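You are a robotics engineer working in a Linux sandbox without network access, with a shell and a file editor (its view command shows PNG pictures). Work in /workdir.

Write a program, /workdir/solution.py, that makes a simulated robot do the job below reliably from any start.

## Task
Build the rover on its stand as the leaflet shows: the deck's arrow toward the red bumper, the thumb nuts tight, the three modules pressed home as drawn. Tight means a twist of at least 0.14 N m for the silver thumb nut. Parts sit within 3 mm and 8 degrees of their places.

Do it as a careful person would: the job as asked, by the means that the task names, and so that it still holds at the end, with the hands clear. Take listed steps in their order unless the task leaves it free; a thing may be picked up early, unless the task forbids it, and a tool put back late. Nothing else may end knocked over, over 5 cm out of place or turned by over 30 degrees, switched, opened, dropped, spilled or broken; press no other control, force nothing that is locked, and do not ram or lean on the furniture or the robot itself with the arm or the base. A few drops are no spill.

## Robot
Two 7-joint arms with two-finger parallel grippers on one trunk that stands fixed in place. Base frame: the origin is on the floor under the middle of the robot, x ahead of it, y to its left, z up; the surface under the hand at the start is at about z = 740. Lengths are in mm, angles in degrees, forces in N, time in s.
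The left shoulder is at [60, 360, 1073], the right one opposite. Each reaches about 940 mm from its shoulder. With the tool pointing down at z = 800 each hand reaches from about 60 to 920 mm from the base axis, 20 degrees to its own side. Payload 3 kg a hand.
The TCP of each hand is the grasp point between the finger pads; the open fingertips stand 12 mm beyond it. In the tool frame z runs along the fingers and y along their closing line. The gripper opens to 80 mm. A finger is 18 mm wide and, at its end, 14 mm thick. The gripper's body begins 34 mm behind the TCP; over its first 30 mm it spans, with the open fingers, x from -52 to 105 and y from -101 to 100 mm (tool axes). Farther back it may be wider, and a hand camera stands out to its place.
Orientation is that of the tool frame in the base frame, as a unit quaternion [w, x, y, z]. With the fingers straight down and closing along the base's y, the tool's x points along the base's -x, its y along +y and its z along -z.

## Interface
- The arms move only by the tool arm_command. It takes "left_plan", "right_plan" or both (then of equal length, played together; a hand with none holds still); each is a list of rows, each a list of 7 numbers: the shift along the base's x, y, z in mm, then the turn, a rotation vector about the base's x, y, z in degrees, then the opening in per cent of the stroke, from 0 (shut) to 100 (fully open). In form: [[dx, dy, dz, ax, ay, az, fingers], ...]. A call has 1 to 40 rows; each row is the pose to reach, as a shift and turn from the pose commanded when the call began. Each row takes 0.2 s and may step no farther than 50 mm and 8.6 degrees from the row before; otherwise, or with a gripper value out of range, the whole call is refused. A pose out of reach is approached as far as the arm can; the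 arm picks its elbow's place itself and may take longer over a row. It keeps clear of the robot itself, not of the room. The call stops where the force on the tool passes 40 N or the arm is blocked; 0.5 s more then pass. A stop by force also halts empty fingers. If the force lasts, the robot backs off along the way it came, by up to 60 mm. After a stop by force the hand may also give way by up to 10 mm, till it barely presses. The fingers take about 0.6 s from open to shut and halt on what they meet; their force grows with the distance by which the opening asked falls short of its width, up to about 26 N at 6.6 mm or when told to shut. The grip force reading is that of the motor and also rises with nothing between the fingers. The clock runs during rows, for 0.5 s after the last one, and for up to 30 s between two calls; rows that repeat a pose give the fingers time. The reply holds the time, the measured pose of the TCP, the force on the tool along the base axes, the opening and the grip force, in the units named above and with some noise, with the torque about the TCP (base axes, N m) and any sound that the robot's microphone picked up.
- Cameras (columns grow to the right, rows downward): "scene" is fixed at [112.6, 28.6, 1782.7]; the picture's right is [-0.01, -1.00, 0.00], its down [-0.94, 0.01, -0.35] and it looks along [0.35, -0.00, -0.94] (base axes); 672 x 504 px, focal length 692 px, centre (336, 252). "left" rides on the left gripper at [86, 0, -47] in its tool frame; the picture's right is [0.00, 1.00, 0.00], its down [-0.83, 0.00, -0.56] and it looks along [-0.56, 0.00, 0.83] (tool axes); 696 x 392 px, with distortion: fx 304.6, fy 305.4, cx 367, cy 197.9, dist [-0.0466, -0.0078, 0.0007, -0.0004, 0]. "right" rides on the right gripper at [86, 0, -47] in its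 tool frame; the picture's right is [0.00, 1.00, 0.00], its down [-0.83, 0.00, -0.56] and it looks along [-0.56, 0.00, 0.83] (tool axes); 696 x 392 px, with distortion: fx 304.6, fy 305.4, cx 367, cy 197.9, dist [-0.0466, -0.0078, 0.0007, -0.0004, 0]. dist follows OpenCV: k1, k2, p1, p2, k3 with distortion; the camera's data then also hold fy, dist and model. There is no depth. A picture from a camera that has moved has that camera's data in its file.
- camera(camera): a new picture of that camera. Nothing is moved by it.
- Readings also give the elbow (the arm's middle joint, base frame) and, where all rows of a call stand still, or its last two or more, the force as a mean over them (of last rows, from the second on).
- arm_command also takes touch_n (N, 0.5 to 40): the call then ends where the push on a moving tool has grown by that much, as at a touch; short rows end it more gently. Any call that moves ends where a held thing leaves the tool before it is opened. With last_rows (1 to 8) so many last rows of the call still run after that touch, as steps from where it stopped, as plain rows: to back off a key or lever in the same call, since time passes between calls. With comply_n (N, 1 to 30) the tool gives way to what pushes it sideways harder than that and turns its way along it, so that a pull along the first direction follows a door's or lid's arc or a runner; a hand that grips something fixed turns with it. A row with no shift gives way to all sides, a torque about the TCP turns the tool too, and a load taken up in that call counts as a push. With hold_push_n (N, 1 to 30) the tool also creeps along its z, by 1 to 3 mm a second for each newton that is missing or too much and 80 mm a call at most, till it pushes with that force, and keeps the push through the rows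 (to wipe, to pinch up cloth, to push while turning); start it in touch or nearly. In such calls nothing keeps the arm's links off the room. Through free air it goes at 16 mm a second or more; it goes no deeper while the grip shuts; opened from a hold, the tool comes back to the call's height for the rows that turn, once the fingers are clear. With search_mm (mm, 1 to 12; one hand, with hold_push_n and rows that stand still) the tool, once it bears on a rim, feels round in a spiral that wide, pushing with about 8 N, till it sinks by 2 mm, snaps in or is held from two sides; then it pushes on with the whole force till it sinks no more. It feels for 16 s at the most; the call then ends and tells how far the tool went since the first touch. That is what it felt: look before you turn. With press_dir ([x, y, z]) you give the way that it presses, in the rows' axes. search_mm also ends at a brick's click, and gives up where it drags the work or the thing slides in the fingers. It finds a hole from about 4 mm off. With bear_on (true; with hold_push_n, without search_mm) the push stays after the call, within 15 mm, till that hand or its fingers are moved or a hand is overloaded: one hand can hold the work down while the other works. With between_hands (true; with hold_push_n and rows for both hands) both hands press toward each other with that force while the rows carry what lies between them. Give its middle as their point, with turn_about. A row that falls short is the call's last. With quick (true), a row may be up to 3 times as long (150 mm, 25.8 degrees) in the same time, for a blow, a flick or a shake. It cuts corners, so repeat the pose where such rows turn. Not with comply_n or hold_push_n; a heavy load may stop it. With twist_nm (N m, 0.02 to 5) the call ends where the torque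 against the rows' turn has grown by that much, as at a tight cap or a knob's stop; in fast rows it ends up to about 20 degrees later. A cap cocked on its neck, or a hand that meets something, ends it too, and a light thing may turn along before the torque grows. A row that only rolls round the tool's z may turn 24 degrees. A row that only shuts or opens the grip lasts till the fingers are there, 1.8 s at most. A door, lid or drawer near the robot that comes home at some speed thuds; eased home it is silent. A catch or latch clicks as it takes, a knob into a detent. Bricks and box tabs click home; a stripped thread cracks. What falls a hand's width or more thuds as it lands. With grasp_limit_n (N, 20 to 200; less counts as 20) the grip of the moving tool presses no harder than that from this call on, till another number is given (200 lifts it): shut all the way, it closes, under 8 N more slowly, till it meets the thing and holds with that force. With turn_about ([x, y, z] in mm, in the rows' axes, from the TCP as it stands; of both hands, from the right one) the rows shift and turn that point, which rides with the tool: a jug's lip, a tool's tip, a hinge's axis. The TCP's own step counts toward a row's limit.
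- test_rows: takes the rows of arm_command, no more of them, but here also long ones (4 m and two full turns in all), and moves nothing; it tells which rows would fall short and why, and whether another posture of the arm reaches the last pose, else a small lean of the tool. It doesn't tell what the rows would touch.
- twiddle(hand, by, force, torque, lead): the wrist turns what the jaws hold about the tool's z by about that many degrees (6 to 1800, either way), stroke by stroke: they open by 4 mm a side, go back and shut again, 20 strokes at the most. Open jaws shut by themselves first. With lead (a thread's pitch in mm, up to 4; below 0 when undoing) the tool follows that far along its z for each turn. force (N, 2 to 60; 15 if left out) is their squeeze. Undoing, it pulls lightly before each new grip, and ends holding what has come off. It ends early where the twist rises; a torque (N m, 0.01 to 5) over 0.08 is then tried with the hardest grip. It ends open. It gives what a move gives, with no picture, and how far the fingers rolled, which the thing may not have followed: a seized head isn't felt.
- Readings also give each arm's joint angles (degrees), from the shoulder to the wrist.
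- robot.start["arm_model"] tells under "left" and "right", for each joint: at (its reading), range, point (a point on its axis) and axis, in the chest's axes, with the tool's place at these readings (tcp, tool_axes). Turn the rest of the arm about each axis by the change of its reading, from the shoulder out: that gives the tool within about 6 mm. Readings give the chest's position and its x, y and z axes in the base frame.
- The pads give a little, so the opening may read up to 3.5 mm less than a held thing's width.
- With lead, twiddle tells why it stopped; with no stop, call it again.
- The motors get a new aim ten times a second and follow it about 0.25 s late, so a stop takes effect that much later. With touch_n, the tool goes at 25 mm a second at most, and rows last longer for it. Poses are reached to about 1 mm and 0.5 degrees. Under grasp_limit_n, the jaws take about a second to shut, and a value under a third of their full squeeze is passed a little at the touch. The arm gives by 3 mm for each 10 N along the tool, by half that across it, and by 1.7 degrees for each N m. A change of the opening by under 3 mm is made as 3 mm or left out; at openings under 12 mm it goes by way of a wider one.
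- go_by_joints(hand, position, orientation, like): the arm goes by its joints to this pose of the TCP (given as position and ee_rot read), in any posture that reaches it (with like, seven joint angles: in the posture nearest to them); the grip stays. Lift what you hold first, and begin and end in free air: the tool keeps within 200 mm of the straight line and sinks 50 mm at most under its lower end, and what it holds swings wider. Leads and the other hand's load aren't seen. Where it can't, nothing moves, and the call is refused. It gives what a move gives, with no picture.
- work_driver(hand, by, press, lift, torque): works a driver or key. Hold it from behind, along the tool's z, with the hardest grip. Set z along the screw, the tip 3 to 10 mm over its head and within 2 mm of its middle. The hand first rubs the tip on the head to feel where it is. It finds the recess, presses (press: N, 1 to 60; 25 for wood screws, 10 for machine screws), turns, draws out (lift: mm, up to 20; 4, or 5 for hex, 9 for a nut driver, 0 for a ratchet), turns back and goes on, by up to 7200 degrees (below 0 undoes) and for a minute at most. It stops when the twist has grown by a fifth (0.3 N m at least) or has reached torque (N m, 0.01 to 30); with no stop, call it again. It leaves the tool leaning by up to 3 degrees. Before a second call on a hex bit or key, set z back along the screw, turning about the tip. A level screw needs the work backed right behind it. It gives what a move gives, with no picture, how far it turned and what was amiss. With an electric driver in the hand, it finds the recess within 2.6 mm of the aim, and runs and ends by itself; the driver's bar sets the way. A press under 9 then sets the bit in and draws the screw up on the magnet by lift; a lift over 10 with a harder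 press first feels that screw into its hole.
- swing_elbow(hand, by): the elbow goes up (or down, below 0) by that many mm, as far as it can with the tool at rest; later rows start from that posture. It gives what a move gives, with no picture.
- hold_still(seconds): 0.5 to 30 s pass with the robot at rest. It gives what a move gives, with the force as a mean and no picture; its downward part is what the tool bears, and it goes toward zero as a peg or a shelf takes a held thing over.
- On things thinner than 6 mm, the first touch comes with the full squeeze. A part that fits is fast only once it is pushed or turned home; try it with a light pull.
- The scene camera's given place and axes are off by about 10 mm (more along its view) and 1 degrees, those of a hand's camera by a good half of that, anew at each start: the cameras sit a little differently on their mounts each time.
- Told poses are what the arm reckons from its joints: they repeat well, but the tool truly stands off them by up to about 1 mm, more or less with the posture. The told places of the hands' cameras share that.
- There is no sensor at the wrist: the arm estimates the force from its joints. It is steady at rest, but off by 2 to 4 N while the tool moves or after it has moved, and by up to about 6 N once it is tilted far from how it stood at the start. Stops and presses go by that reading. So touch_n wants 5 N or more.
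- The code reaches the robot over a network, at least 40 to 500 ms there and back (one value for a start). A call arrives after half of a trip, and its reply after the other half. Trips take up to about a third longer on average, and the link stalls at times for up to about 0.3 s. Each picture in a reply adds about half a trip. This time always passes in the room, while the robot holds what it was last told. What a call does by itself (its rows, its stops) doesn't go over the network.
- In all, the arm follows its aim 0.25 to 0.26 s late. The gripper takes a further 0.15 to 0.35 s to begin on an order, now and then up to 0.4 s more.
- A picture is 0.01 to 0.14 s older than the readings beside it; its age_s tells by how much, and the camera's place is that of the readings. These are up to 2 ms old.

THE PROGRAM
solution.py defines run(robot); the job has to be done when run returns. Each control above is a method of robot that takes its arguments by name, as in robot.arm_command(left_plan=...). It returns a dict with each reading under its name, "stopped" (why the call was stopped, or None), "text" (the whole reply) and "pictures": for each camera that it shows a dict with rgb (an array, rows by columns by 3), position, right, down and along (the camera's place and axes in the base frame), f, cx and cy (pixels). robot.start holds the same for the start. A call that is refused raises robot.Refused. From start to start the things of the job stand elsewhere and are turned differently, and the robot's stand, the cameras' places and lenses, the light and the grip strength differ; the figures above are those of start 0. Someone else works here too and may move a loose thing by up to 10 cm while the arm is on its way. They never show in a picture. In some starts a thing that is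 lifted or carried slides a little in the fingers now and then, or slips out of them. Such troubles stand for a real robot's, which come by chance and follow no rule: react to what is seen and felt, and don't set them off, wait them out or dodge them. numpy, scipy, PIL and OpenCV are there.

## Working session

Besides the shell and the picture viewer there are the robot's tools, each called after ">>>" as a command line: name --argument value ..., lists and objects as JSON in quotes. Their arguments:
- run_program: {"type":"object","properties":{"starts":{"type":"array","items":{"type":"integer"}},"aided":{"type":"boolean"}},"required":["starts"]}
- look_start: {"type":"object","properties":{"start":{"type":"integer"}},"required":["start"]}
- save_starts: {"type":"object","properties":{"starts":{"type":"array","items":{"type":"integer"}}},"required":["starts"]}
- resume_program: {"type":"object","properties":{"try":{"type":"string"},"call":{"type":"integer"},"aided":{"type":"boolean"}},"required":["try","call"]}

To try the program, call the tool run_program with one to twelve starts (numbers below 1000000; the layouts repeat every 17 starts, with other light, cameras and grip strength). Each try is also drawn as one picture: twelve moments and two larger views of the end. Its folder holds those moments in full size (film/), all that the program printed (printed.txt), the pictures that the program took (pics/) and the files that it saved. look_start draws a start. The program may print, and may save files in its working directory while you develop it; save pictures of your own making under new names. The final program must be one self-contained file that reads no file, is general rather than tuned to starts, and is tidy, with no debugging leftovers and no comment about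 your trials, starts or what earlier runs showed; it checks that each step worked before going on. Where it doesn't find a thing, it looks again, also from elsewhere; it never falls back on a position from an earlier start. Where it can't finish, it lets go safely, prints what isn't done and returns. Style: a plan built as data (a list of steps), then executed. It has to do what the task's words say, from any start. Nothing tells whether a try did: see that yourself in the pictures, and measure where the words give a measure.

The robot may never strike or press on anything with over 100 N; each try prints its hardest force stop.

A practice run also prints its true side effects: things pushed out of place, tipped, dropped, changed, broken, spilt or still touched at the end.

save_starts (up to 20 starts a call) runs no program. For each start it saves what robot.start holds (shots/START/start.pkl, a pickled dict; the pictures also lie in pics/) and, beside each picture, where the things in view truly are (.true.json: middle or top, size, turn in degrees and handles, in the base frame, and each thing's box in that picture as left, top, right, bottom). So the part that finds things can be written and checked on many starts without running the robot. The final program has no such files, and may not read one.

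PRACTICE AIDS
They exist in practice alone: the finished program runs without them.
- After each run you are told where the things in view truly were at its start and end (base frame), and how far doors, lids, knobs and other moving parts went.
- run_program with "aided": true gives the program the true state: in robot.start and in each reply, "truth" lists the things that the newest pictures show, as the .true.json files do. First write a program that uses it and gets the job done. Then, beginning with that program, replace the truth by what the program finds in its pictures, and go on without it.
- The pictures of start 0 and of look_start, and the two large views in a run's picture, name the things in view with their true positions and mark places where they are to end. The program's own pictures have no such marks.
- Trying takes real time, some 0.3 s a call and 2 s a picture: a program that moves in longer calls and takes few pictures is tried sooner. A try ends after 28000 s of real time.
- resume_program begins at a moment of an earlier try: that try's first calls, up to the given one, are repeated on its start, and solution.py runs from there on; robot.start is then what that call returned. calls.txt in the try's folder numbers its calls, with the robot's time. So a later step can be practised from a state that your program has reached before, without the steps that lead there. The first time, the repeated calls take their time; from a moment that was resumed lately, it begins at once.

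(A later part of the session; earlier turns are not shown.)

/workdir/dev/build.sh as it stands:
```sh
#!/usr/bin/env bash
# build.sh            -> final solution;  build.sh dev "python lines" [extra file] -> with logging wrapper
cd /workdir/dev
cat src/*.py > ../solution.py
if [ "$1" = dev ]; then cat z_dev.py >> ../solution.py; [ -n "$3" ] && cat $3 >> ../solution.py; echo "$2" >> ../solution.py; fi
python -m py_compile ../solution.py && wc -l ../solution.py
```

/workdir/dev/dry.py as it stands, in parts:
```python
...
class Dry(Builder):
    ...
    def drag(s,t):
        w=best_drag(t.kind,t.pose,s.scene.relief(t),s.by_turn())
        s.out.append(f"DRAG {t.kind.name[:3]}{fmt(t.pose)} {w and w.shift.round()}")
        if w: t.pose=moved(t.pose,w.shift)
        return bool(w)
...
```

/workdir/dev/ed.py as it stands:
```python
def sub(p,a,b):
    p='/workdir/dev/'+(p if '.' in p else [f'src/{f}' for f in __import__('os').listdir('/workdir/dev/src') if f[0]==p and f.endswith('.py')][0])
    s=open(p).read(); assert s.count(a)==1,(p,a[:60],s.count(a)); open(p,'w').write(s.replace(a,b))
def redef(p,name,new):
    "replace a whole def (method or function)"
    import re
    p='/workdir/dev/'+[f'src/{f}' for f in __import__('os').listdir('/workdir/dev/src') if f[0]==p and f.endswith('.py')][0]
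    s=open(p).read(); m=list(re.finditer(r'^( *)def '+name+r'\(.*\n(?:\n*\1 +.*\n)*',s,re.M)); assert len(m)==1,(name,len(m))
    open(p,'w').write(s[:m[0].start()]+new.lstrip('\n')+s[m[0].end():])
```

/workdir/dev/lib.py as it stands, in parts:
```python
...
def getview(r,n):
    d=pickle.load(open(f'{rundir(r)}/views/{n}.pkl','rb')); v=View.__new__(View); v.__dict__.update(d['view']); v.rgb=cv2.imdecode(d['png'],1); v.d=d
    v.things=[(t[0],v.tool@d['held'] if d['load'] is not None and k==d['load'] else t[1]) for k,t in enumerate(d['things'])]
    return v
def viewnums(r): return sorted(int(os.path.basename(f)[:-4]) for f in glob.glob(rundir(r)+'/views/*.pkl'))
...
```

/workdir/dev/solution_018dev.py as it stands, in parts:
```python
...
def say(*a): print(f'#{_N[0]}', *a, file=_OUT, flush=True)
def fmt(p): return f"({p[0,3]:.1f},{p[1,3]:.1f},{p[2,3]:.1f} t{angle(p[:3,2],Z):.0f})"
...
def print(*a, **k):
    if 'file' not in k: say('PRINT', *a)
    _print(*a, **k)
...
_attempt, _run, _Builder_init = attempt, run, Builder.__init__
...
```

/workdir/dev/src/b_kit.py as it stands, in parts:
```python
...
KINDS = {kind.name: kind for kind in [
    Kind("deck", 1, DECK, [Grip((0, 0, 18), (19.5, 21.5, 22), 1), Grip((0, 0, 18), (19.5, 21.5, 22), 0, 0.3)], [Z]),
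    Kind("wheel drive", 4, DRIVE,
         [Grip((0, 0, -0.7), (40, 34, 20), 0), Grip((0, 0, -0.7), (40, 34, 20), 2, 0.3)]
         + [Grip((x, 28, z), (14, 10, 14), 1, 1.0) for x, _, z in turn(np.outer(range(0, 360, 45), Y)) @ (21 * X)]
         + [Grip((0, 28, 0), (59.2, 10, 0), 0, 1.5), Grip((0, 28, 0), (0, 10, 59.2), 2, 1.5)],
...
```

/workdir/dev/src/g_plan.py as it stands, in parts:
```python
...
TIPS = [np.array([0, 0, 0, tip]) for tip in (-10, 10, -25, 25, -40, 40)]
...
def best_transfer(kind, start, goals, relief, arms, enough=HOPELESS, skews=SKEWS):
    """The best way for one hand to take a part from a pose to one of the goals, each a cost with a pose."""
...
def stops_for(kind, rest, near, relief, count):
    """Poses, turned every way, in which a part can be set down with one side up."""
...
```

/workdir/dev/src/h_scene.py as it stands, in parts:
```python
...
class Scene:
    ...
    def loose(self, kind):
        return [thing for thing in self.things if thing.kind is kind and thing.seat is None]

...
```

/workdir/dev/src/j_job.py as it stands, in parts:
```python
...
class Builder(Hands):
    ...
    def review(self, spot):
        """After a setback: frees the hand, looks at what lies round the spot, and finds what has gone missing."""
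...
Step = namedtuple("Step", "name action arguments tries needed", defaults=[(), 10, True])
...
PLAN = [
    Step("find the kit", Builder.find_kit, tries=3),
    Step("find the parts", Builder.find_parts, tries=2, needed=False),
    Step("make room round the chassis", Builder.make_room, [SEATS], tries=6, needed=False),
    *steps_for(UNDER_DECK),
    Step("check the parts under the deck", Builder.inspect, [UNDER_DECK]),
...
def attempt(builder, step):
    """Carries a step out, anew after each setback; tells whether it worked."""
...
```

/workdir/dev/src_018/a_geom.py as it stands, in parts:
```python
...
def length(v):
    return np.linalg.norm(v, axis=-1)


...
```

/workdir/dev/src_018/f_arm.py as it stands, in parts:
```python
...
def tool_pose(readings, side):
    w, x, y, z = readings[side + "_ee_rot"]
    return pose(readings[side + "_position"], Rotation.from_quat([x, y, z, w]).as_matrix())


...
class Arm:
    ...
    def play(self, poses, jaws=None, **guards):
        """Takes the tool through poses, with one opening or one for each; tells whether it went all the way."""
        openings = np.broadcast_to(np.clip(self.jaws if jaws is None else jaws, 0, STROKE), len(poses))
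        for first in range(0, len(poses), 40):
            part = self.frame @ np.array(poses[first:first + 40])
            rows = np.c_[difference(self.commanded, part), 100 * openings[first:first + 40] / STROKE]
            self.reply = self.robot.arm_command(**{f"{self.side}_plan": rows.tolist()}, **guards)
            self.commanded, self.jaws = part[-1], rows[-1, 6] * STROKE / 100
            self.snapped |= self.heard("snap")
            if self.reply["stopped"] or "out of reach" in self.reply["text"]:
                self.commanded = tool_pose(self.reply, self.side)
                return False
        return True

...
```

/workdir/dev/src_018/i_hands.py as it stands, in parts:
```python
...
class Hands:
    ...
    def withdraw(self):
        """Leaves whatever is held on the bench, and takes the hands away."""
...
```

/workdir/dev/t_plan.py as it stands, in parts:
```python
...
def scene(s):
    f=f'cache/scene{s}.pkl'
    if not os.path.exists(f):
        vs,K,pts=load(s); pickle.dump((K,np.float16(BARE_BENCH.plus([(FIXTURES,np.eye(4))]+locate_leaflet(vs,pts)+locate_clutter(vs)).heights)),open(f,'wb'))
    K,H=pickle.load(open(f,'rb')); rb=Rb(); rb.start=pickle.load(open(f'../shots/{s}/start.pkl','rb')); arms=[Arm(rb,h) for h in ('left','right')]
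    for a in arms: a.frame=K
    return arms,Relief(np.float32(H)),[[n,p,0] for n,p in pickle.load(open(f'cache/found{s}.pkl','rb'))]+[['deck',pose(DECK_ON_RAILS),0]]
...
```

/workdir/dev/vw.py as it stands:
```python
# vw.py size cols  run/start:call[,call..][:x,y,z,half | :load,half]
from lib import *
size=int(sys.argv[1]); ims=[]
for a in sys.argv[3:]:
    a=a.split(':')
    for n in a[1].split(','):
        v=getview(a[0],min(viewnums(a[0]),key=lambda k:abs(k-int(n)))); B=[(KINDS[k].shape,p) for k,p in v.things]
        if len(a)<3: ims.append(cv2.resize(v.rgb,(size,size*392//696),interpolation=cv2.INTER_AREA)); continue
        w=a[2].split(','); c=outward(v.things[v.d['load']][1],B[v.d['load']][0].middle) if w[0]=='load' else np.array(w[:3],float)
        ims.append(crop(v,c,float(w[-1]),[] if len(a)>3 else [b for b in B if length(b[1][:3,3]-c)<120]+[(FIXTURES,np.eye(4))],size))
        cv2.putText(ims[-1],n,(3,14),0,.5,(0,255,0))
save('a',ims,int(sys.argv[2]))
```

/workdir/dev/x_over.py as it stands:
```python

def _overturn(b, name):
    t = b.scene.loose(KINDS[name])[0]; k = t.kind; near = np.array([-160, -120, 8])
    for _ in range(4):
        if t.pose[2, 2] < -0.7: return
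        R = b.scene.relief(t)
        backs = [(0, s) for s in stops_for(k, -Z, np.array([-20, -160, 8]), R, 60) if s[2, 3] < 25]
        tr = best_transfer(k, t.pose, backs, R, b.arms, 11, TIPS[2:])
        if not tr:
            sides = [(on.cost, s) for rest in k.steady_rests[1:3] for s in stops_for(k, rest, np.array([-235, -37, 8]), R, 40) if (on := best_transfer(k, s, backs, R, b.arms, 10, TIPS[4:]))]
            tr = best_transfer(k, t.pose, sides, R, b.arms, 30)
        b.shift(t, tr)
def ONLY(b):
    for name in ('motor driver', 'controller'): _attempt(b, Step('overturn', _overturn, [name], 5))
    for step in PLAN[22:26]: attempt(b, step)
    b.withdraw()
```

>>> resume_program --try "015_start2" --call 938

```text
start 2: the program crashed; ended at 1863 s after 100 calls; force stops 0; side effects: none; picture: runs/021_start2/film.png
truly, at the start (base frame, mm): wheel drive middle [288.0, 222.0, 768.0], turned 58.0 degrees; wheel drive middle [422.0, 310.0, 768.0], turned -11.0 degrees; wheel drive middle [352.0, 413.0, 767.0], turned 21.0 degrees; wheel drive middle [547.0, 230.0, 763.0], turned -90.0 degrees; rover battery middle [294.0, 56.0, 757.0], turned 133.0 degrees; deck spacer middle [271.0, -66.0, 760.0], turned -24.0 degrees; deck spacer middle [377.0, -111.0, 760.0], turned 9.0 degrees; deck spacer middle [581.0, -32.0, 752.0], turned -119.0 degrees; deck spacer middle [384.0, -13.0, 760.0], turned -157.0 degrees; rover deck middle [478.0, -223.0, 781.0], turned -90.0 degrees; silver thumb nut middle [535.0, 22.0, 754.0], turned -54.0 degrees; silver thumb nut middle [251.0, 137.0, 750.0], turned 97.0 degrees; silver thumb nut middle [256.0, -140.0, 750.0], turned 95.0 degrees; silver thumb nut middle [300.0, -231.0, 754.0], turned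 -26.0 degrees; motor driver middle [411.0, -369.0, 750.0], turned 116.0 degrees; rover controller middle [365.0, -218.0, 755.0], turned -144.0 degrees
truly, at the end (base frame, mm): wheel drive middle [423.0, -52.0, 793.0], turned -91.0 degrees; wheel drive middle [425.0, 116.0, 793.0], turned -91.0 degrees; wheel drive middle [493.0, 116.0, 793.0], turned 89.0 degrees; wheel drive middle [491.0, -52.0, 793.0], turned 90.0 degrees; rover battery middle [458.0, 32.0, 792.0], turned -91.0 degrees; deck spacer middle [422.0, -8.0, 794.0], turned -100.0 degrees; deck spacer middle [423.0, 73.0, 794.0], turned 66.0 degrees; rover deck middle [458.0, 31.0, 827.0], turned -91.0 degrees; silver thumb nut middle [494.0, -8.0, 815.0], turned -102.0 degrees; silver thumb nut middle [422.0, -8.0, 815.0], turned 54.0 degrees; silver thumb nut middle [422.0, 72.0, 815.0], turned 106.0 degrees; silver thumb nut middle [494.0, 72.0, 815.0], turned -100.0 degrees; motor driver middle [292.0, 134.0, 757.0], turned 45.0 degrees; rover controller middle [365.0, -218.0, 755.0], turned -144.0 degrees; range sensor middle [331.0, -393.0, 749.0], turned -54.0 degrees; rover work board middle [403.0, 32.0, 758.0], turned -90.0 degrees
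overturn: the left hand was stopped on its way
overturn: the left hand was stopped on its way
overturn: the left hand was stopped on its way
overturn: the left hand was stopped on its way
overturn: the left hand was stopped on its way
Traceback (most recent call last):
  File "solution.py", line 2371, in run
    if callable(ONLY): ONLY(b)
                       ~~~~^^^
  File "solution.py", line 2393, in ONLY
    for name in ('motor driver', 'controller'): _attempt(b, Step('overturn', _overturn, [name], 5))
                                                ~~~~~~~~^^^^^^^^^^^^^^^^^^^^^^^^^^^^^^^^^^^^^^^^^^^
  File "solution.py", line 2271, in attempt
    step.action(builder, *step.arguments)
    ~~~~~~~~~~~^^^^^^^^^^^^^^^^^^^^^^^^^^
  File "solution.py", line 2390, in _overturn
    tr = best_transfer(k, t.pose, sides, R, b.arms, 30)
  File "solution.py", line 1329, in best_transfer
    best = search_transfer(kind, start, goals, relief, arms, askew, enough) or best
           ~~~~~~~~~~~~~~~^^^^^^^^^^^^^^^^^^^^^^^^^^^^^^^^^^^^^^^^^^^^^^^^^
  File "solution.py", line 1287, in search_transfer
    ends = np.concatenate([goal @ kind.alike[:len(ROUND)] for _, goal in goals])
ValueError: need at least one array to concatenate
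```

```bash
cd /workdir/dev; grep -E "TAKE|PRINT|NOTE|REFUSED|refind" ../runs/021_start2/log.txt | cut -c1-250 | head -40; grep -B6 -m1 "PRINT" ../runs/021_start2/log.txt | cut -c1-200; grep -n "  \. " ../runs/021_start2/log.txt | tail -12 | cut -c1-200
```

```text
#938 TAKE motor driver (401.0,-47.0,9.7 t1) right c12.2 w40 op54/54 7/22 -> (-100.1,-164.9,17.9 t30)
#946  refind -0.1 -0.3 0.4 0.9 0.0 0.2
#958 TAKE motor driver (-101.5,-164.3,17.9 t30) left c8.4 w40 op54/54 60/50 -> (-59.8,-165.1,17.1 t140)
#966   NOTE ["left hand out of reach, approached as far as the arm can: row 3 (row 3: the arm would meet the robot's body; short by 10.0 mm and 0.0 degrees)"]
#966 PRINT overturn: the left hand was stopped on its way
#977 TAKE motor driver (-101.5,-164.3,17.9 t30) left c8.3 w40 op54/54 60/50 -> (-89.8,-165.1,17.1 t140)
#984   NOTE ["left hand out of reach, approached as far as the arm can: row 3 (row 3: the arm would meet the robot's body; short by 10.0 mm and 0.0 degrees)"]
#984 PRINT overturn: the left hand was stopped on its way
#995 TAKE motor driver (-101.5,-164.3,17.9 t30) left c8.3 w40 op54/54 60/50 -> (-79.8,-155.1,17.1 t140)
#1002   NOTE ["left hand out of reach, approached as far as the arm can: row 3 (row 3: the arm would meet the robot's body; short by 10.0 mm and 0.0 degrees)"]
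#1002 PRINT overturn: the left hand was stopped on its way
#1013 TAKE motor driver (-101.5,-164.3,17.9 t30) left c8.3 w40 op54/54 60/50 -> (-79.8,-155.1,17.1 t140)
#1020   NOTE ["left hand out of reach, approached as far as the arm can: row 3 (row 3: the arm would meet the robot's body; short by 10.0 mm and 0.0 degrees)"]
#1020 PRINT overturn: the left hand was stopped on its way
#1031 TAKE motor driver (-101.5,-164.3,17.9 t30) left c8.3 w40 op54/54 60/50 -> (-59.8,-145.1,17.1 t140)
#1038   NOTE ["left hand out of reach, approached as far as the arm can: row 3 (row 3: the arm would meet the robot's body; short by 10.0 mm and 0.0 degrees)"]
#1038 PRINT overturn: the left hand was stopped on its way
#962   look
#963   . arm l 2 [283.8, 87.6, 814.7] F [-0.1, 1.0, 1.3] M [-0.3, 0.2, 0.01] op 54.0 0.1 q[55, 10, 1, 150, -30, 43, -21] 1.2s
#964   . arm l 2 [283.5, 87.9, 827.9] F [-0.3, -0.7, 0.3] M [-0.09, 0.02, -0.04] op 54.0 0.0 q[55, 7, 1, 150, -29, 45, -22] 0.8s
#965   . go_ l 0 [247.4, 97.4, 827.4] F [-0.2, 0.4, 1.2] M [-0.33, 0.33, -0.09] op 54.0 0.1 q[77, 15, 1, 150, -56, 68, -193] 3.4s
#966   . arm l 4 [247.7, 97.2, 805.2] F [-0.7, 0.7, 2.7] M [-0.36, 0.35, -0.01] op 54.0 0.1 q[76, 19, 1, 148, -58, 66, -190] 0.9s
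#966   NOTE ["left hand out of reach, approached as far as the arm can: row 3 (row 3: the arm would meet the robot's body; short by 10.0 mm and 0.0 degrees)"]
#966 PRINT overturn: the left hand was stopped on its way
85:#1018   . arm l 2 [284.0, 88.0, 827.2] F [-0.4, -0.9, 0.5] M [0.09, 0.23, 0.0] op 52.9 0.0 q[54, 7, 2, 150, -29, 45, -22] 0.7s
86:#1019   . go_ l 0 [247.5, 97.3, 827.7] F [-0.9, 0.2, 0.5] M [-0.26, 0.41, 0.05] op 52.9 0.1 q[76, 15, 2, 150, -56, 68, -193] 3.1s
87:#1020   . arm l 4 [247.1, 97.4, 804.9] F [-1.1, -0.9, 2.7] M [-0.27, 0.52, 0.08] op 52.9 0.1 q[75, 19, 2, 148, -58, 66, -191] 1.0s
90:#1022   . arm l 2 [247.1, 97.3, 805.0] F [-1.1, -1.0, 2.7] M [-0.27, 0.51, 0.08] op 79.9 0.0 q[75, 19, 2, 148, -58, 66, -191] 1.1s
91:#1023   . go_ l 0 [380.6, 34.2, 946.6] F [-0.7, 0.4, 0.0] M [-0.26, -0.06, -0.11] op 79.9 0.1 q[46, -7, 0, 153, -9, 21, -155] 1.2s
93:#1026   . go_ l 0 [373.6, 62.1, 942.7] F [0.3, 0.1, 0.9] M [-0.09, 0.06, 0.11] op 79.9 0.1 q[37, -7, 5, 149, 1, 38, -17] 2.5s
95:#1029   . go_ l 0 [363.0, 11.6, 943.2] F [0.4, 1.1, 0.8] M [-0.17, 0.03, -0.1] op 79.9 0.0 q[39, -3, 10, 143, 0, 39, 93] 2.1s
100:#1032   . go_ l 0 [284.0, 87.9, 814.7] F [-1.0, -0.9, 2.0] M [-0.09, 0.18, 0.0] op 79.9 0.1 q[55, 10, 1, 150, -30, 43, -21] 2.7s
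102:#1035   . arm l 2 [284.1, 87.8, 814.7] F [-1.0, -0.9, 2.1] M [-0.07, 0.17, -0.02] op 54.0 0.0 q[55, 10, 1, 150, -30, 43, -21] 1.4s
103:#1036   . arm l 2 [283.5, 87.8, 827.9] F [-1.1, -0.8, 0.5] M [-0.02, 0.08, -0.18] op 54.0 0.1 q[55, 7, 1, 150, -29, 45, -22] 0.8s
104:#1037   . go_ l 0 [247.9, 96.8, 827.4] F [0.1, 0.6, 1.4] M [-0.19, 0.51, -0.01] op 54.0 0.0 q[74, 15, 3, 150, -57, 68, -193] 3.1s
105:#1038   . arm l 4 [247.5, 96.9, 805.2] F [-0.1, -0.6, 3.4] M [-0.26, 0.6, 0.09] op 54.0 0.0 q[77, 19, 1, 148, -58, 66, -191] 0.8s
```

```bash
cd /workdir/dev; python - <<'E'
from ed import *
sub('f','''            if self.reply["stopped"] or "out of reach" in self.reply["text"]:
                self.commanded = tool_pose(self.reply, self.side)
''','''            short = "out of reach" in self.reply["text"]
            if short:
                self.barred.append(poses[-1])
            if short or self.reply["stopped"]:
                self.commanded = tool_pose(self.reply, self.side)
''')
sub('x_over.py',"            tr = best_transfer(k, t.pose, sides, R, b.arms, 30)","""            if not sides: sides = [(0, s) for rest in k.steady_rests[1:3] for s in stops_for(k, rest, np.array([-235, -37, 8]), R, 40)]
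            tr = best_transfer(k, t.pose, sides, R, b.arms, 30)""")
sub('x_over.py',"backs, R, b.arms, 11, TIPS[2:])","backs, R, b.arms, 11, BIG)")
sub('x_over.py',"backs, R, b.arms, 10, TIPS[4:])","backs, R, b.arms, 10, BIG)")
sub('x_over.py',"def _overturn","BIG = [np.array([0, 0, 0, t]) for t in (-40, 40, -52, 52)]\ndef _overturn")
E
bash build.sh dev 'RESUME="/workdir/runs/015_start2/ck938.pkl"' x_over.py
```

```text
2401 ../solution.py
```

>>> resume_program --try "015_start2" --call 938

```text
start 2: the program ran to its end; ended at 2570 s after 479 calls; force stops 0; side effects: none; picture: runs/022_start2/film.png
truly, at the start (base frame, mm): wheel drive middle [288.0, 222.0, 768.0], turned 58.0 degrees; wheel drive middle [422.0, 310.0, 768.0], turned -11.0 degrees; wheel drive middle [352.0, 413.0, 767.0], turned 21.0 degrees; wheel drive middle [547.0, 230.0, 763.0], turned -90.0 degrees; rover battery middle [294.0, 56.0, 757.0], turned 133.0 degrees; deck spacer middle [271.0, -66.0, 760.0], turned -24.0 degrees; deck spacer middle [377.0, -111.0, 760.0], turned 9.0 degrees; deck spacer middle [581.0, -32.0, 752.0], turned -119.0 degrees; deck spacer middle [384.0, -13.0, 760.0], turned -157.0 degrees; rover deck middle [478.0, -223.0, 781.0], turned -90.0 degrees; silver thumb nut middle [535.0, 22.0, 754.0], turned -54.0 degrees; silver thumb nut middle [251.0, 137.0, 750.0], turned 97.0 degrees; silver thumb nut middle [256.0, -140.0, 750.0], turned 95.0 degrees; silver thumb nut middle [300.0, -231.0, 754.0], turned -26.0 degrees; motor driver middle [411.0, -369.0, 750.0], turned 116.0 degrees; rover controller middle [365.0, -218.0, 755.0], turned -144.0 degrees
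truly, at the end (base frame, mm): wheel drive middle [424.0, -52.0, 793.0], turned -90.0 degrees; wheel drive middle [424.0, 116.0, 793.0], turned -90.0 degrees; wheel drive middle [492.0, 117.0, 793.0], turned 90.0 degrees; wheel drive middle [492.0, -51.0, 793.0], turned 90.0 degrees; rover deck middle [458.0, 32.0, 827.0], turned -90.0 degrees; silver thumb nut middle [494.0, -7.0, 815.0], turned -101.0 degrees; silver thumb nut middle [422.0, -8.0, 815.0], turned 55.0 degrees; silver thumb nut middle [422.0, 72.0, 815.0], turned 107.0 degrees; silver thumb nut middle [494.0, 73.0, 815.0], turned -99.0 degrees; motor driver middle [458.0, 110.0, 820.0], turned -90.0 degrees; rover controller middle [459.0, -48.0, 817.0], turned -90.0 degrees; range sensor middle [331.0, -393.0, 749.0], turned -54.0 degrees
overturn: the motor driver lies otherwise than it seemed
overturn: the controller isn't where it was
place the controller: the controller isn't where it was
place the controller: the controller lies otherwise than it seemed
place the motor driver: the motor driver lies otherwise than it seemed
```

```bash
cd /workdir/dev; grep -E "STEP|TAKE|PRINT|NOTE|REFUSED|refind|DRAG|REANCH|push|END" ../runs/022_start2/log.txt | cut -c1-170 | head -60
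```

```text
#938 TAKE motor driver (401.0,-47.0,9.7 t1) right c10.8 w40 op54/54 7/22 -> (-100.1,-164.9,17.9 t30)
#945  refind 0.1 0.0 0.9 0.3 0.4 0.1
#957 TAKE motor driver (-101.2,-165.3,17.9 t30) left c6.8 w40 op54/54 53/46 -> (-59.8,-165.1,17.1 t128)
#967  refind -0.7 0.6 -0.7 -1.0 0.0 12.1
#967 PRINT overturn: the motor driver lies otherwise than it seemed
#978 TAKE motor driver (-101.9,-164.7,17.2 t31) left c7.2 w40 op54/54 52/46 -> (-89.8,-165.1,17.1 t128)
#987  refind 0.1 0.2 -0.1 0.1 -0.9 0.2
#994 REFUSED go_by_joints it found no way there; nothing moved
#1002 TAKE controller (249.6,-93.1,18.4 t4) left c14.0 w53 op80/67 4/45 -> (-277.8,-94.0,38.5 t45)
#1010  refind 0.5 -1.0 -0.7 5.3 3.5 0.1
#1020   NOTE ["stopped in row 6 (left hand): the force on the tool changed by as much as was asked; the commanded pose now lies on the row's line, as far along as the too
#1022 TAKE controller (-278.4,-93.7,38.5 t45) left c7.2 w53 op67/67 37/46 -> (2.1,-167.0,11.9 t128)
#1030 PRINT overturn: the controller isn't where it was
#1161 TAKE controller (-280.2,-93.3,36.8 t43) left c7.5 w53 op67/67 39/46 -> (22.1,-167.0,11.9 t128)
#1171  refind 0.3 0.1 -0.5 3.6 3.9 0.4
#1183 STEP 22 place the controller sim 2146 real 454 cpu 88
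#1183 TAKE controller (21.5,-166.8,10.6 t180) left c9.2 w40 op54/54 0/0 -> (-280.6,16.4,31.2 t180)
#1190 PRINT place the controller: the controller isn't where it was
#1216 TAKE controller (27.4,-168.7,11.2 t173) left c9.8 w40 op54/54 7/0 -> (-280.4,16.4,31.2 t180)
#1223  refind -0.3 0.5 -0.4 2.8 6.1 0.9
#1235 TAKE controller (-281.8,17.0,31.2 t180) left c7.5 w53 op67/67 38/57 -> (-276.9,15.8,36.4 t85)
#1243  refind 1.4 -0.9 -0.4 1.0 5.2 -0.8
#1257 TAKE controller (-277.9,17.4,38.5 t45) left c3.7 w53 op67/58 7/38 -> (80.0,0.0,80.4 t0)
#1265  refind -4.5 1.7 0.5 79.1 -94.2 129.3
#1265 PRINT place the controller: the controller lies otherwise than it seemed
#1276 TAKE controller (-282.4,19.1,39.0 t42) left c3.5 w53 op67/58 27/15 -> (80.0,0.0,80.4 t0)
#1283  refind -0.4 0.4 -0.5 4.6 3.0 -0.4
#1310   NOTE ['heard: snap']
#1311  push snap True above 0.0 F [ 2.2 -4.  19.8]
#1314 STEP 23 press the controller sim 2388 real 721 cpu 117
#1314 STEP 24 place the motor driver sim 2388 real 721 cpu 117
#1314 TAKE motor driver (-77.5,-169.0,15.3 t178) left c9.3 w34 op48/48 9/8 -> (-280.0,17.5,39.0 t180)
#1322  refind 0.2 -0.0 1.0 1.1 0.7 0.4
#1334 TAKE motor driver (-279.2,17.2,39.0 t180) left c8.5 w40 op54/54 60/50 -> (-100.1,-164.8,17.7 t70)
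#1342  refind -1.5 -0.5 -1.1 -0.9 0.4 -0.2
#1347 REFUSED go_by_joints it found no way there; nothing moved
#1355 TAKE motor driver (-101.0,-164.4,17.9 t30) left c0.9 w40 op54/54 22/8 -> (-78.0,0.0,81.0 t0)
#1362  refind 11.3 -19.0 0.2 52.6 31.3 -1.3
#1362 PRINT place the motor driver: the motor driver lies otherwise than it seemed
#1374 TAKE motor driver (-89.7,-183.3,18.1 t31) right c1.2 w40 op54/54 16/15 -> (-78.0,-0.0,81.0 t0)
#1382  refind -0.1 0.1 0.4 -0.6 -0.3 0.3
#1409   NOTE ['heard: snap']
#1410  push snap True above 0.7 F [ 1.2  1.5 18.8]
#1413 STEP 25 press the motor driver sim 2565 real 943 cpu 132
#1415 END sim 2570 real 946 cpu 132 mem 328
```

```bash
cd /workdir/dev; cat > x_drag.py <<'E'

def _drag(b, name, near):
    t = min(b.scene.loose(KINDS[name]), key=lambda t: length(t.spot - near)); b.drag(t); b.review(t.spot)
    say('DRAGGED', [fmt(t.pose) for t in b.scene.loose(KINDS[name])])
def ONLY(b):
    attempt(b, PLAN[3])
    for name, near in (('thumb nut', (230, -160, 14)), ('spacer', (60, 100, 10)), ('range sensor', (230, -60, 14))): _attempt(b, Step('drag', _drag, [name, np.array(near)], 2))
    attempt(b, PLAN[4])
    b.withdraw()
E
bash build.sh dev 'RESUME="/workdir/runs/018_start13/ck157.pkl"' x_drag.py
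```

```text
2392 ../solution.py
```

>>> resume_program --try "018_start13" --call 157

```text
start 13: the program ran to its end; ended at 582 s after 173 calls; force stops 0; side effects: none; picture: runs/023_start13/film.png
truly, at the start (base frame, mm): wheel drive middle [586.0, 91.0, 765.0], turned 79.0 degrees; wheel drive middle [376.0, 195.0, 768.0], turned -119.0 degrees; wheel drive middle [383.0, 86.0, 779.0], turned -132.0 degrees; wheel drive middle [607.0, 197.0, 763.0], turned -84.0 degrees; rover battery middle [333.0, -66.0, 757.0], turned -1.0 degrees; deck spacer middle [318.0, -231.0, 760.0], turned -110.0 degrees; deck spacer middle [625.0, -184.0, 752.0], turned 121.0 degrees; deck spacer middle [435.0, -486.0, 760.0], turned 32.0 degrees; deck spacer middle [385.0, -231.0, 760.0], turned -58.0 degrees; rover deck middle [528.0, -373.0, 781.0], turned -90.0 degrees; silver thumb nut middle [325.0, -143.0, 754.0], turned -155.0 degrees; silver thumb nut middle [351.0, -347.0, 754.0], turned 68.0 degrees; silver thumb nut middle [444.0, -111.0, 754.0], turned -114.0 degrees; silver thumb nut middle [338.0, -471.0, 754.0], turned 86.0 degrees; motor driver middle [627.0, -389.0, 750.0], turned 33.0 degrees; rover controller middle [481.0, -573.0, 746.0], turned -58.0 degrees
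truly, at the end (base frame, mm): wheel drive middle [566.0, -31.0, 793.0], turned 88.0 degrees; wheel drive middle [411.0, 205.0, 768.0], turned -122.0 degrees; wheel drive middle [559.0, -199.0, 793.0], turned 88.0 degrees; wheel drive middle [640.0, 198.0, 763.0], turned -84.0 degrees; rover battery middle [356.0, -53.0, 757.0], turned -3.0 degrees; deck spacer middle [333.0, -217.0, 760.0], turned -113.0 degrees; deck spacer middle [632.0, -209.0, 752.0], turned 120.0 degrees; deck spacer middle [438.0, -478.0, 760.0], turned 29.0 degrees; deck spacer middle [400.0, -220.0, 760.0], turned -61.0 degrees; rover deck middle [536.0, -369.0, 781.0], turned -93.0 degrees; silver thumb nut middle [345.0, -130.0, 754.0], turned -158.0 degrees; silver thumb nut middle [360.0, -335.0, 754.0], turned 65.0 degrees; silver thumb nut middle [525.0, 71.0, 754.0], turned 13.0 degrees; silver thumb nut middle [342.0, -458.0, 754.0], turned 83.0 degrees; motor driver middle [627.0, -389.0, 750.0], turned 33.0 degrees; rover controller middle [481.0, -573.0, 746.0], turned -58.0 degrees
place the rear left wheel drive: the wheel drive lies otherwise than it seemed
```

```bash
cd /workdir/dev; grep -E "STEP|TAKE|PRINT|NOTE|REFUSED|refind|DRAG|REANCH|push|sink|END" ../runs/023_start13/log.txt | cut -c1-190 | head -60
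```

```text
#157 STEP 3 place the rear left wheel drive sim 0 real 26 cpu 1
#157 TAKE wheel drive (-210.1,70.5,22.8 t15) right c1.1 w40 op54/49 15/0 -> (-84.0,26.0,52.7 t0)
#165  refind 0.6 32.6 -0.0 1.1 0.7 -3.3
#165 PRINT place the rear left wheel drive: the wheel drive lies otherwise than it seemed
#177 REANCHOR -3.8 21.0 0.0 -0.0 -0.0 -2.9
#177 TAKE wheel drive (-209.6,71.5,22.8 t16) right c1.5 w10 op24/24 16/0 -> (-84.0,26.0,52.7 t0)
#184  refind 0.0 -0.3 -0.0 -0.2 -0.5 -0.3
#204  sink wheel drive above 0.1 (-84.6,26.4,53.0 t0) F [1.4 0.4 4.6]
#217  sink None above 1.5 (202.2,-165.7,7.0 t15) F [2.6 0.9 2.8]
#220 DRAG thumb nut True (229.0,-157.4,14.1 t1) (229.0,-127.4,14.1 t1)
#240 DRAGGED ['(24.8,-182.8,13.8 t1)', '(352.9,-170.6,13.8 t1)', '(-189.5,17.8,36.1 t0)', '(229.1,-157.3,14.2 t1)']
#247  sink None above 2.6 (39.8,88.6,8.6 t0) F [-0.4 -0.8  2.9]
#250 DRAG spacer True (65.4,99.3,11.4 t1) (94.4,107.1,11.4 t1)
#271 DRAGGED ['(112.5,-189.9,19.8 t0)', '(112.9,-123.0,20.1 t1)', '(368.4,-73.5,20.1 t1)', '(91.2,108.6,11.8 t3)']
#277  sink None above 2.3 (268.2,-65.3,12.4 t6) F [-2.3  0.2  6.3]
#280 DRAG range sensor True (237.1,-68.1,14.4 t94) (252.1,-94.1,14.4 t94)
#300 DRAGGED ['(248.8,-86.1,14.4 t94)']
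#300 STEP 4 place the front left wheel drive sim 536 real 319 cpu 87
#300 TAKE wheel drive (-199.4,-119.1,40.1 t9) right c0.8 w40 op54/49 9/0 -> (84.0,26.0,52.7 t0)
#308  refind 1.0 -0.3 -0.1 0.4 -0.3 -1.1
#322  sink wheel drive above -0.0 (83.6,27.8,52.9 t0) F [ 0.1 -0.7  1.8]
#330 END sim 582 real 368 cpu 89 mem 469
```

```bash
cd /workdir/dev; ./L 23/13 210 220 | cut -c1-150;  ./L 23/13 244 250 | cut -c1-150
```

```text
#210   . go_ r 0 [374.8,-333.6,834.7] F [-0.1,1.3,-2.4] op 23.4 0.0 q[7,-1,-2,161,0,34,-1]
#211   . arm r 2 [375.0,-333.5,834.7] F [-0.2,1.3,-2.4] op 0.0 23.8 q[7,-1,-2,161,-1,34,-1]
#212   . arm r 2 [374.9,-333.5,822.0] F [-0.2,0.9,-0.7] op 0.0 22.8 q[7,1,-2,161,0,32,-1]
#213   . arm r 9 [362.4,-335.3,777.6] F [0.3,0.3,-0.8] op 0.0 23.3 q[7,10,-2,161,0,22,-2]
#213   settle True 1 0.2 0.4 -0.0 0.0 0.1 -0.1
#214   . arm r 2 [362.4,-335.2,776.1] F [0.7,0.2,1.3] op 0.0 22.8 q[7,10,-2,161,0,22,-2]
#215   . arm r 2 [362.2,-335.4,774.8] F [-0.3,-0.5,-0.3] op 0.0 23.2 q[7,11,-2,161,0,22,-2]
#216   . arm r 2 [362.7,-335.2,773.9] F [0.1,0.3,1.1] op 0.0 23.3 q[7,11,-2,161,0,22,-2]
#217   . arm r 2 [363.7,-335.1,773.6] F [2.6,0.9,2.8] op 0.0 23.6 q[7,11,-2,161,0,22,-2]
#217  sink None above 1.5 (202.2,-165.7,7.0 t15) F [2.6 0.9 2.8]
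#218   . arm r 9 [392.3,-336.7,771.0] F [-1.3,1.4,-0.9] op 0.0 23.7 q[4,14,0,156,-1,24,-1]
#219   . arm r 2 [392.6,-336.6,775.1] F [0.0,1.1,-1.6] op 0.0 23.1 q[4,13,0,156,-1,25,-1]
#220   . arm r 6 [405.0,-335.2,823.3] F [-0.9,1.0,-2.2] op 0.0 23.5 q[4,4,0,155,-1,34,-1]
#220 DRAG thumb nut True (229.0,-157.4,14.1 t1) (229.0,-127.4,14.1 t1)
#244   . arm r 9 [623.6,-185.1,779.3] F [1.3,-1.0,-2.3] op 0.0 23.7 q[16,34,0,117,0,28,0]
#244   settle True 1 0.3 0.6 0.4 -0.0 0.1 0.2
#245   . arm r 2 [623.2,-185.2,777.3] F [0.4,-0.6,-1.1] op 0.0 23.4 q[16,35,0,117,0,28,0]
#246   . arm r 2 [623.2,-185.0,776.3] F [0.8,-2.3,-2.1] op 0.0 22.9 q[16,35,0,116,0,28,0]
#247   . arm r 2 [623.5,-184.9,776.0] F [-0.4,-0.8,2.9] op 0.0 23.4 q[16,35,0,116,0,27,0]
#247  sink None above 2.6 (39.8,88.6,8.6 t0) F [-0.4 -0.8  2.9]
#248   . arm r 9 [630.1,-213.5,775.9] F [-1.7,2.6,3.3] op 0.0 23.4 q[14,35,0,117,0,27,-3]
#249   . arm r 3 [629.9,-214.1,779.9] F [-0.4,-0.4,-0.7] op 0.0 23.7 q[14,34,0,117,0,28,-3]
#250   . arm r 6 [630.1,-214.0,830.1] F [0.4,-0.5,-0.6] op 0.0 23.2 q[14,28,0,118,0,33,-3]
#250 DRAG spacer True (65.4,99.3,11.4 t1) (94.4,107.1,11.4 t1)
```

```bash
cd /workdir/runs; for s in 40 42 41; do echo "== $s"; grep -E "TAKE|PRINT|refind|held|sink|push|confirm|identify| seat |heard" 018_start$s/log.txt | grep -B13 -A2 "PRINT" | cut -c1-135 | head -44; done
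```

```text
== 40
#582  seat -0.2 0.1 -0.0 0.0 0.0 -0.1
#582   confirm spacer 0.48/0.87 -0.1 -0.4 -1.3 -0.5 -0.8 0.1
#582  seat -0.2 0.0 -0.0 0.0 0.0 -0.1
#582   confirm spacer 0.41/0.91 0.3 -0.4 -1.3 1.0 -0.7 -0.1
#582  seat -0.3 0.1 -0.0 0.0 0.0 -0.1
#582   confirm spacer 0.68/0.86 0.6 -0.1 -1.2 -0.2 0.0 -0.1
#582  seat -0.3 0.0 -0.0 0.0 0.0 -0.1
#582   confirm spacer -0.01/0.37 -1.1 -2.0 1.2 -3.9 -0.1 -0.0
#591  seat -0.4 0.2 -0.0 -0.0 -0.0 -0.0
#591   confirm spacer 0.03/0.38 -0.4 -0.0 -0.4 -1.3 0.6 0.0
#591   confirm spacer 0.01/0.41 -0.0 -0.1 -0.7 -2.1 0.6 0.2
#591   identify [ 39.1 -35.9  54. ] spacer 0.91/0.84 (50.9,-39.4,52.5 t1)
#591  refind 11.8 -3.5 -1.5 0.0 -0.0 0.0
#591 PRINT check the parts under the deck: the front right spacer doesn't sit in its place
#604  seat -0.3 0.2 -0.0 -0.0 0.0 -0.1
#604   confirm wheel drive 0.90/0.79 0.2 -0.1 -1.2 0.3 -0.1 0.4
--
#1377  seat -1.8 0.2 0.0 -0.0 0.0 0.1
#1392  push snap False above 6.3 F [-2.7  0.5 26.2]
#1395  held -0.0 0.0 -0.3 -0.0 -0.2 0.0
#1395  seat -1.8 0.2 0.0 -0.0 0.0 0.1
#1410  push snap False above 8.0 F [-3.9  0.7 26.8]
#1413  held -0.0 0.0 -0.1 -0.1 -0.3 0.0
#1413  seat -2.0 0.4 0.0 -0.0 0.0 0.0
#1416  held -0.0 0.0 0.0 -0.0 -0.2 0.0
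#1416  seat -1.9 0.4 0.0 -0.0 0.0 0.0
#1419  held -0.0 -0.0 -0.0 -0.0 -0.2 -0.0
#1419  seat -1.8 0.3 0.0 -0.0 0.0 0.1
#1422  held -0.0 0.0 -0.0 -0.0 -0.1 0.0
#1422  seat -1.8 0.3 0.0 -0.0 0.0 0.1
#1423 PRINT place the range sensor: the range sensor sits badly in the fingers
#1427  held 0.0 -0.0 0.1 0.1 -0.1 -0.1
#1431  held 0.0 -0.1 0.1 -0.0 -0.1 0.0
--
#1493   confirm thumb nut 0.80/0.76 0.2 -0.6 -4.3 0.2 -1.3 -0.1
#1493  seat 0.7 -0.0 0.0 -0.0 0.0 -0.1
#1493   confirm controller 1.02/0.59 0.1 -0.6 1.3 -0.5 1.3 -0.1
#1493   confirm controller 1.02/0.58 0.1 -0.7 -1.1 -0.6 1.4 -0.1
#1493   confirm controller 1.01/0.60 0.1 -0.7 -3.5 -0.5 1.4 -0.2
#1493  seat 0.7 0.2 0.0 -0.0 0.0 -0.1
#1493   confirm motor driver 1.36/0.58 0.1 -0.1 0.5 -0.1 -0.4 0.1
#1493   confirm motor driver 1.34/0.58 0.1 -0.1 -2.0 -0.0 -0.4 0.1
#1493   confirm motor driver 1.29/0.50 0.4 0.6 -4.0 -3.4 0.1 1.3
#1493  seat 0.7 0.1 0.0 -0.0 0.0 -0.1
== 42
#959  held 0.0 -0.0 -0.0 -0.0 0.1 -0.0
#959  seat 1.1 0.1 0.0 -0.0 -0.0 -0.0
#979  push snap False above 2.5 F [ -0.5 -13.3  34.5]
#984  seat 0.4 0.3 0.0 0.0 -0.0 -0.2
#984   confirm controller 0.40/0.42 -0.5 0.1 -0.1 4.5 0.2 0.0
#984   confirm controller 0.44/0.41 -0.4 0.1 0.1 -1.0 0.6 0.2
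#984   confirm controller 0.46/0.46 -0.3 -0.5 0.7 -3.5 -0.4 0.2
#994  seat 0.3 -0.1 -0.0 0.0 -0.0 -0.1
#994   confirm controller 1.18/0.63 -0.2 -1.3 3.7 -9.4 0.6 0.7
#994   confirm controller 1.21/0.63 -0.3 -1.3 1.3 -9.6 -0.2 0.5
#994   confirm controller 1.23/0.62 -0.3 -1.3 -1.1 -9.3 -1.6 0.1
#994   confirm controller 1.20/0.63 0.0 -1.5 3.8 -9.7 -0.0 0.5
#994  refind 0.0 -1.5 3.8 -9.7 -0.0 0.5
#994 PRINT place the controller: the controller doesn't sit in its place
#995 TAKE controller (80.0,-1.5,84.2 t10) right c0.1 w21 op35/35 2/7 -> (80.0,-0.0,80.4 t0)
#1002   confirm controller 1.38/0.62 -0.3 -0.2 -0.0 -0.7 -1.5 -0.3
--
#1133   confirm thumb nut 0.95/0.82 -0.5 -0.4 -4.8 -0.1 0.2 -0.1
#1133  seat 0.9 0.4 0.0 -0.0 -0.0 -0.1
#1133   confirm thumb nut 0.84/0.77 -0.4 -0.4 -0.0 0.2 -0.4 -0.1
#1133   confirm thumb nut 0.85/0.78 -0.4 -0.4 -2.4 0.1 -0.3 -0.1
#1133   confirm thumb nut 0.85/0.77 -0.4 -0.4 -4.8 0.0 -0.3 -0.1
#1133  seat 1.0 0.4 0.0 -0.0 -0.0 -0.1
#1133   confirm controller 0.96/0.71 0.5 -0.4 0.8 0.4 7.1 -0.2
#1133   confirm controller 0.95/0.71 0.5 -0.5 -1.7 0.4 7.1 -0.2
#1133   confirm controller 0.92/0.70 0.5 -0.5 -4.1 0.3 7.0 -0.2
#1142  seat 1.1 0.2 0.0 -0.0 -0.0 -0.0
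#1142   confirm controller 1.10/0.62 0.4 -0.3 0.7 1.1 7.1 0.1
#1142   confirm controller 1.11/0.63 0.3 -0.3 -1.8 1.2 7.1 0.1
#1142   confirm controller 1.09/0.62 0.3 -0.3 -4.1 1.5 7.4 0.3
#1142 PRINT check the rover: the controller isn't seen in its place
#1155  seat 0.3 0.1 0.0 0.0 -0.0 -0.1
#1155   confirm deck 0.67/0.68 0.8 0.1 0.3 0.3 -0.2 -0.1
--
#1155   confirm thumb nut 0.72/0.75 -0.3 -0.1 -4.6 -0.4 -0.3 0.0
#1155  seat 1.0 0.1 0.0 0.0 -0.0 -0.0
#1155   confirm controller 1.10/0.72 0.4 -0.2 0.8 0.3 4.9 -0.1
#1155   confirm controller 1.06/0.72 0.4 -0.2 -1.6 0.3 4.9 -0.1
#1155   confirm controller 1.07/0.73 0.4 -0.2 -4.1 0.3 4.4 -0.3
#1155  seat 1.0 0.2 0.0 0.0 -0.0 -0.0
#1155   confirm motor driver 1.52/0.69 0.1 0.3 0.1 -0.6 -0.8 -0.2
#1155   confirm motor driver 1.49/0.69 0.1 0.3 -2.4 -0.6 -0.9 -0.2
#1155   confirm motor driver 1.46/0.70 0.2 0.3 -4.8 -0.5 -1.1 -0.2
#1155  seat 1.0 0.2 0.0 0.0 -0.0 -0.0
== 41
#394  seat 0.6 0.0 0.0 0.0 0.0 0.0
#401  sink spacer above 36.6 (-39.2,35.7,91.8 t1) F [1.3 2.3 3.4]
#411  sink spacer above 31.5 (-42.7,36.6,86.7 t0) F [3.3 4.9 5.5]
#419  sink spacer above 31.9 (-41.6,38.5,87.1 t0) F [2.1 3.2 8.3]
#422  held -0.0 -0.0 -0.1 -0.0 0.1 -0.0
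#422  seat 0.1 -0.2 -0.0 0.0 -0.0 -0.0
#427  sink spacer above 33.6 (-41.4,34.6,88.8 t0) F [2.1 0.2 2.6]
#436  sink spacer above 33.8 (-40.4,37.5,89.0 t0) F [2.3 2.1 2.7]
#442  sink spacer above 31.2 (-42.7,35.2,86.4 t0) F [1.6 1.4 4.2]
#445  held -0.0 -0.0 -0.0 0.0 0.1 -0.0
#445  seat 0.5 -0.0 0.0 0.0 0.0 -0.0
#450  sink spacer above 31.6 (-42.0,37.5,86.8 t0) F [4.5 2.8 7.3]
#459  sink spacer above 33.9 (-40.8,35.5,89.1 t0) F [0.7 4.3 3.9]
#460 PRINT place the rear left spacer: the spacer didn't go into its place
#464  held -0.0 -0.0 -0.0 -0.0 0.1 -0.0
#468  held -0.0 -0.0 0.1 0.0 0.0 -0.0
--
#559   confirm spacer 0.52/0.85 -0.1 -0.7 -0.1 0.9 0.4 -0.1
#559 TAKE spacer (155.8,-170.2,19.9 t1) right c0.1 w12 op26/26 1/0 -> (-40.0,-36.0,55.0 t0)
#567   confirm spacer 0.74/0.78 -0.2 -0.1 0.0 -0.3 1.1 0.4
#567  refind -0.2 -0.1 0.0 0.3 0.9 -0.0
#576  held -0.0 0.2 -0.2 0.0 -0.1 0.0
#576  seat 0.6 -0.2 0.0 0.0 0.0 -0.1
#592  sink spacer above -0.6 (-39.1,-36.4,54.6 t0) F [ 2.2  0.2 -0.1]
#597  seat 0.5 -0.2 -0.0 0.0 0.0 -0.1
#597   confirm spacer 0.63/0.80 0.7 -0.5 0.2 0.4 0.1 -0.0
#597 TAKE spacer (-170.1,-175.1,20.0 t0) left c0.2 w12 op26/26 0/0 -> (40.0,-36.0,55.0 t0)
#606   confirm spacer -0.15/0.42 1.3 -0.1 -0.5 -2.9 8.7 0.2
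#606   identify [-170.1 -175.1   20. ] spacer 0.68/0.91 (-163.5,-172.5,13.7 t91)
#606  refind 6.6 2.6 -6.3 39.3 -80.2 -0.0
#606 PRINT place the front right spacer: the spacer lies otherwise than it seemed
#607 TAKE spacer (-163.5,-172.5,13.7 t89) left c6.6 w12 op26/26 22/58 -> (-190.0,-92.5,42.0 t10)
#613   confirm spacer 0.05/0.35 0.4 0.6 1.1 -0.0 -1.1 0.2
#613   identify [-163.5 -172.5   13.7] None
#613 PRINT place the front right spacer: the spacer isn't where it was
#630   confirm thumb nut 0.52/0.82 0.6 -0.9 -0.9 1.1 -0.1 0.5
#630   identify [-149.5 -118.    13. ] spacer 0.53/0.81 (-142.7,-108.6,13.7 t89)
--
#1477   confirm thumb nut 0.79/0.79 0.2 -0.7 -4.6 0.7 1.0 0.1
#1477  seat -0.5 0.5 0.0 -0.0 0.0 -0.1
#1477   confirm controller 1.02/0.71 -0.1 -0.6 0.6 0.4 5.1 -0.1
#1477   confirm controller 1.02/0.71 -0.1 -0.6 -1.9 0.4 5.1 -0.1
#1477   confirm controller 1.02/0.71 -0.1 -0.6 -4.3 0.3 5.0 -0.1
#1477  seat -0.5 0.8 0.0 -0.0 0.0 -0.1
```

```bash
cd /workdir/dev; grep -E "TAKE|PRINT|refind|held|sink|study_load|NOTE" ../runs/018_start41/log.txt | awk -F'[# ]' '$2>=280 && $2<=400' | cut -c1-135; python vw.py 330 4 18/41:$(python -c "
from lib import *
print(','.join(str(n) for n in viewnums('18/41') if 300<n<470 and getview('18/41',n).d['load'] is not None))"):load,30
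```

```text
#281   fit study_load 0.90 0.0 -0.0 0.0 -0.0 0.0 0.0
#281   fit study_load 0.90 0.0 -0.0 0.0 -0.0 0.0 0.0
#281  held 0.0 -0.0 0.0 -0.0 0.0 0.0
#286  sink battery above 1.2 (0.1,-0.2,52.9 t0) F [-2.3  0.4  4.8]
#291 TAKE spacer (66.6,103.3,11.6 t0) right c2.2 w12 op26/26 0/0 -> (-40.0,36.0,55.0 t0)
#301  refind -0.2 2.2 3.4 0.3 0.1 0.0
#310   fit study_load 0.05 -0.0 0.0 -0.0 0.0 0.0 -0.0
#310   fit study_load 0.72 1.6 0.1 1.7 -0.9 27.1 0.0
#310  held 1.6 0.1 1.7 -0.9 27.1 0.0
#313   fit study_load 0.64 -0.0 -0.0 -0.2 -0.0 0.0 0.0
#313   fit study_load 0.61 0.3 0.1 -0.3 -1.0 1.9 0.0
#313  held -0.0 -0.0 -0.2 -0.0 0.0 0.0
#320  sink spacer above 36.3 (-41.2,36.8,91.5 t1) F [3.4 3.1 4.6]
#328  sink spacer above 36.7 (-41.0,35.7,91.9 t0) F [3.9 3.7 2.2]
#337  sink spacer above 32.3 (-43.3,36.8,87.5 t0) F [3.7 5.3 6. ]
#340   fit study_load 0.59 -0.0 -0.0 -0.2 -0.0 0.1 0.0
#340   fit study_load 0.50 -0.4 -0.1 -0.0 0.1 1.8 -0.0
#340  held -0.0 -0.0 -0.2 -0.0 0.1 0.0
#347  sink spacer above 36.8 (-39.7,37.5,92.0 t0) F [2.2 3.  2.7]
#352  sink spacer above 34.6 (-41.6,35.5,89.8 t0) F [1.8 0.3 3.8]
#361  sink spacer above 34.9 (-40.5,37.0,90.1 t0) F [0.6 5.3 6. ]
#364   fit study_load 0.56 -0.0 -0.0 -0.2 -0.0 0.0 0.0
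#364   fit study_load 0.61 -0.7 -0.0 0.2 -0.1 1.3 0.0
#364  held -0.0 -0.0 -0.2 -0.0 0.0 0.0
#372  sink spacer above 34.0 (-41.5,35.4,89.2 t0) F [3.5 2.5 4.3]
#382  sink spacer above 31.4 (-42.6,37.6,86.6 t0) F [3.3 3.7 5.4]
#391  sink spacer above 34.2 (-40.9,35.3,89.4 t0) F [3.8 2.6 5.1]
#394   fit study_load 0.55 0.0 -0.0 -0.0 -0.0 0.0 0.0
#394   fit study_load 0.33 -0.9 -0.1 -0.0 0.8 -11.1 -0.0
#394  held 0.0 -0.0 -0.0 -0.0 0.0 0.0
```

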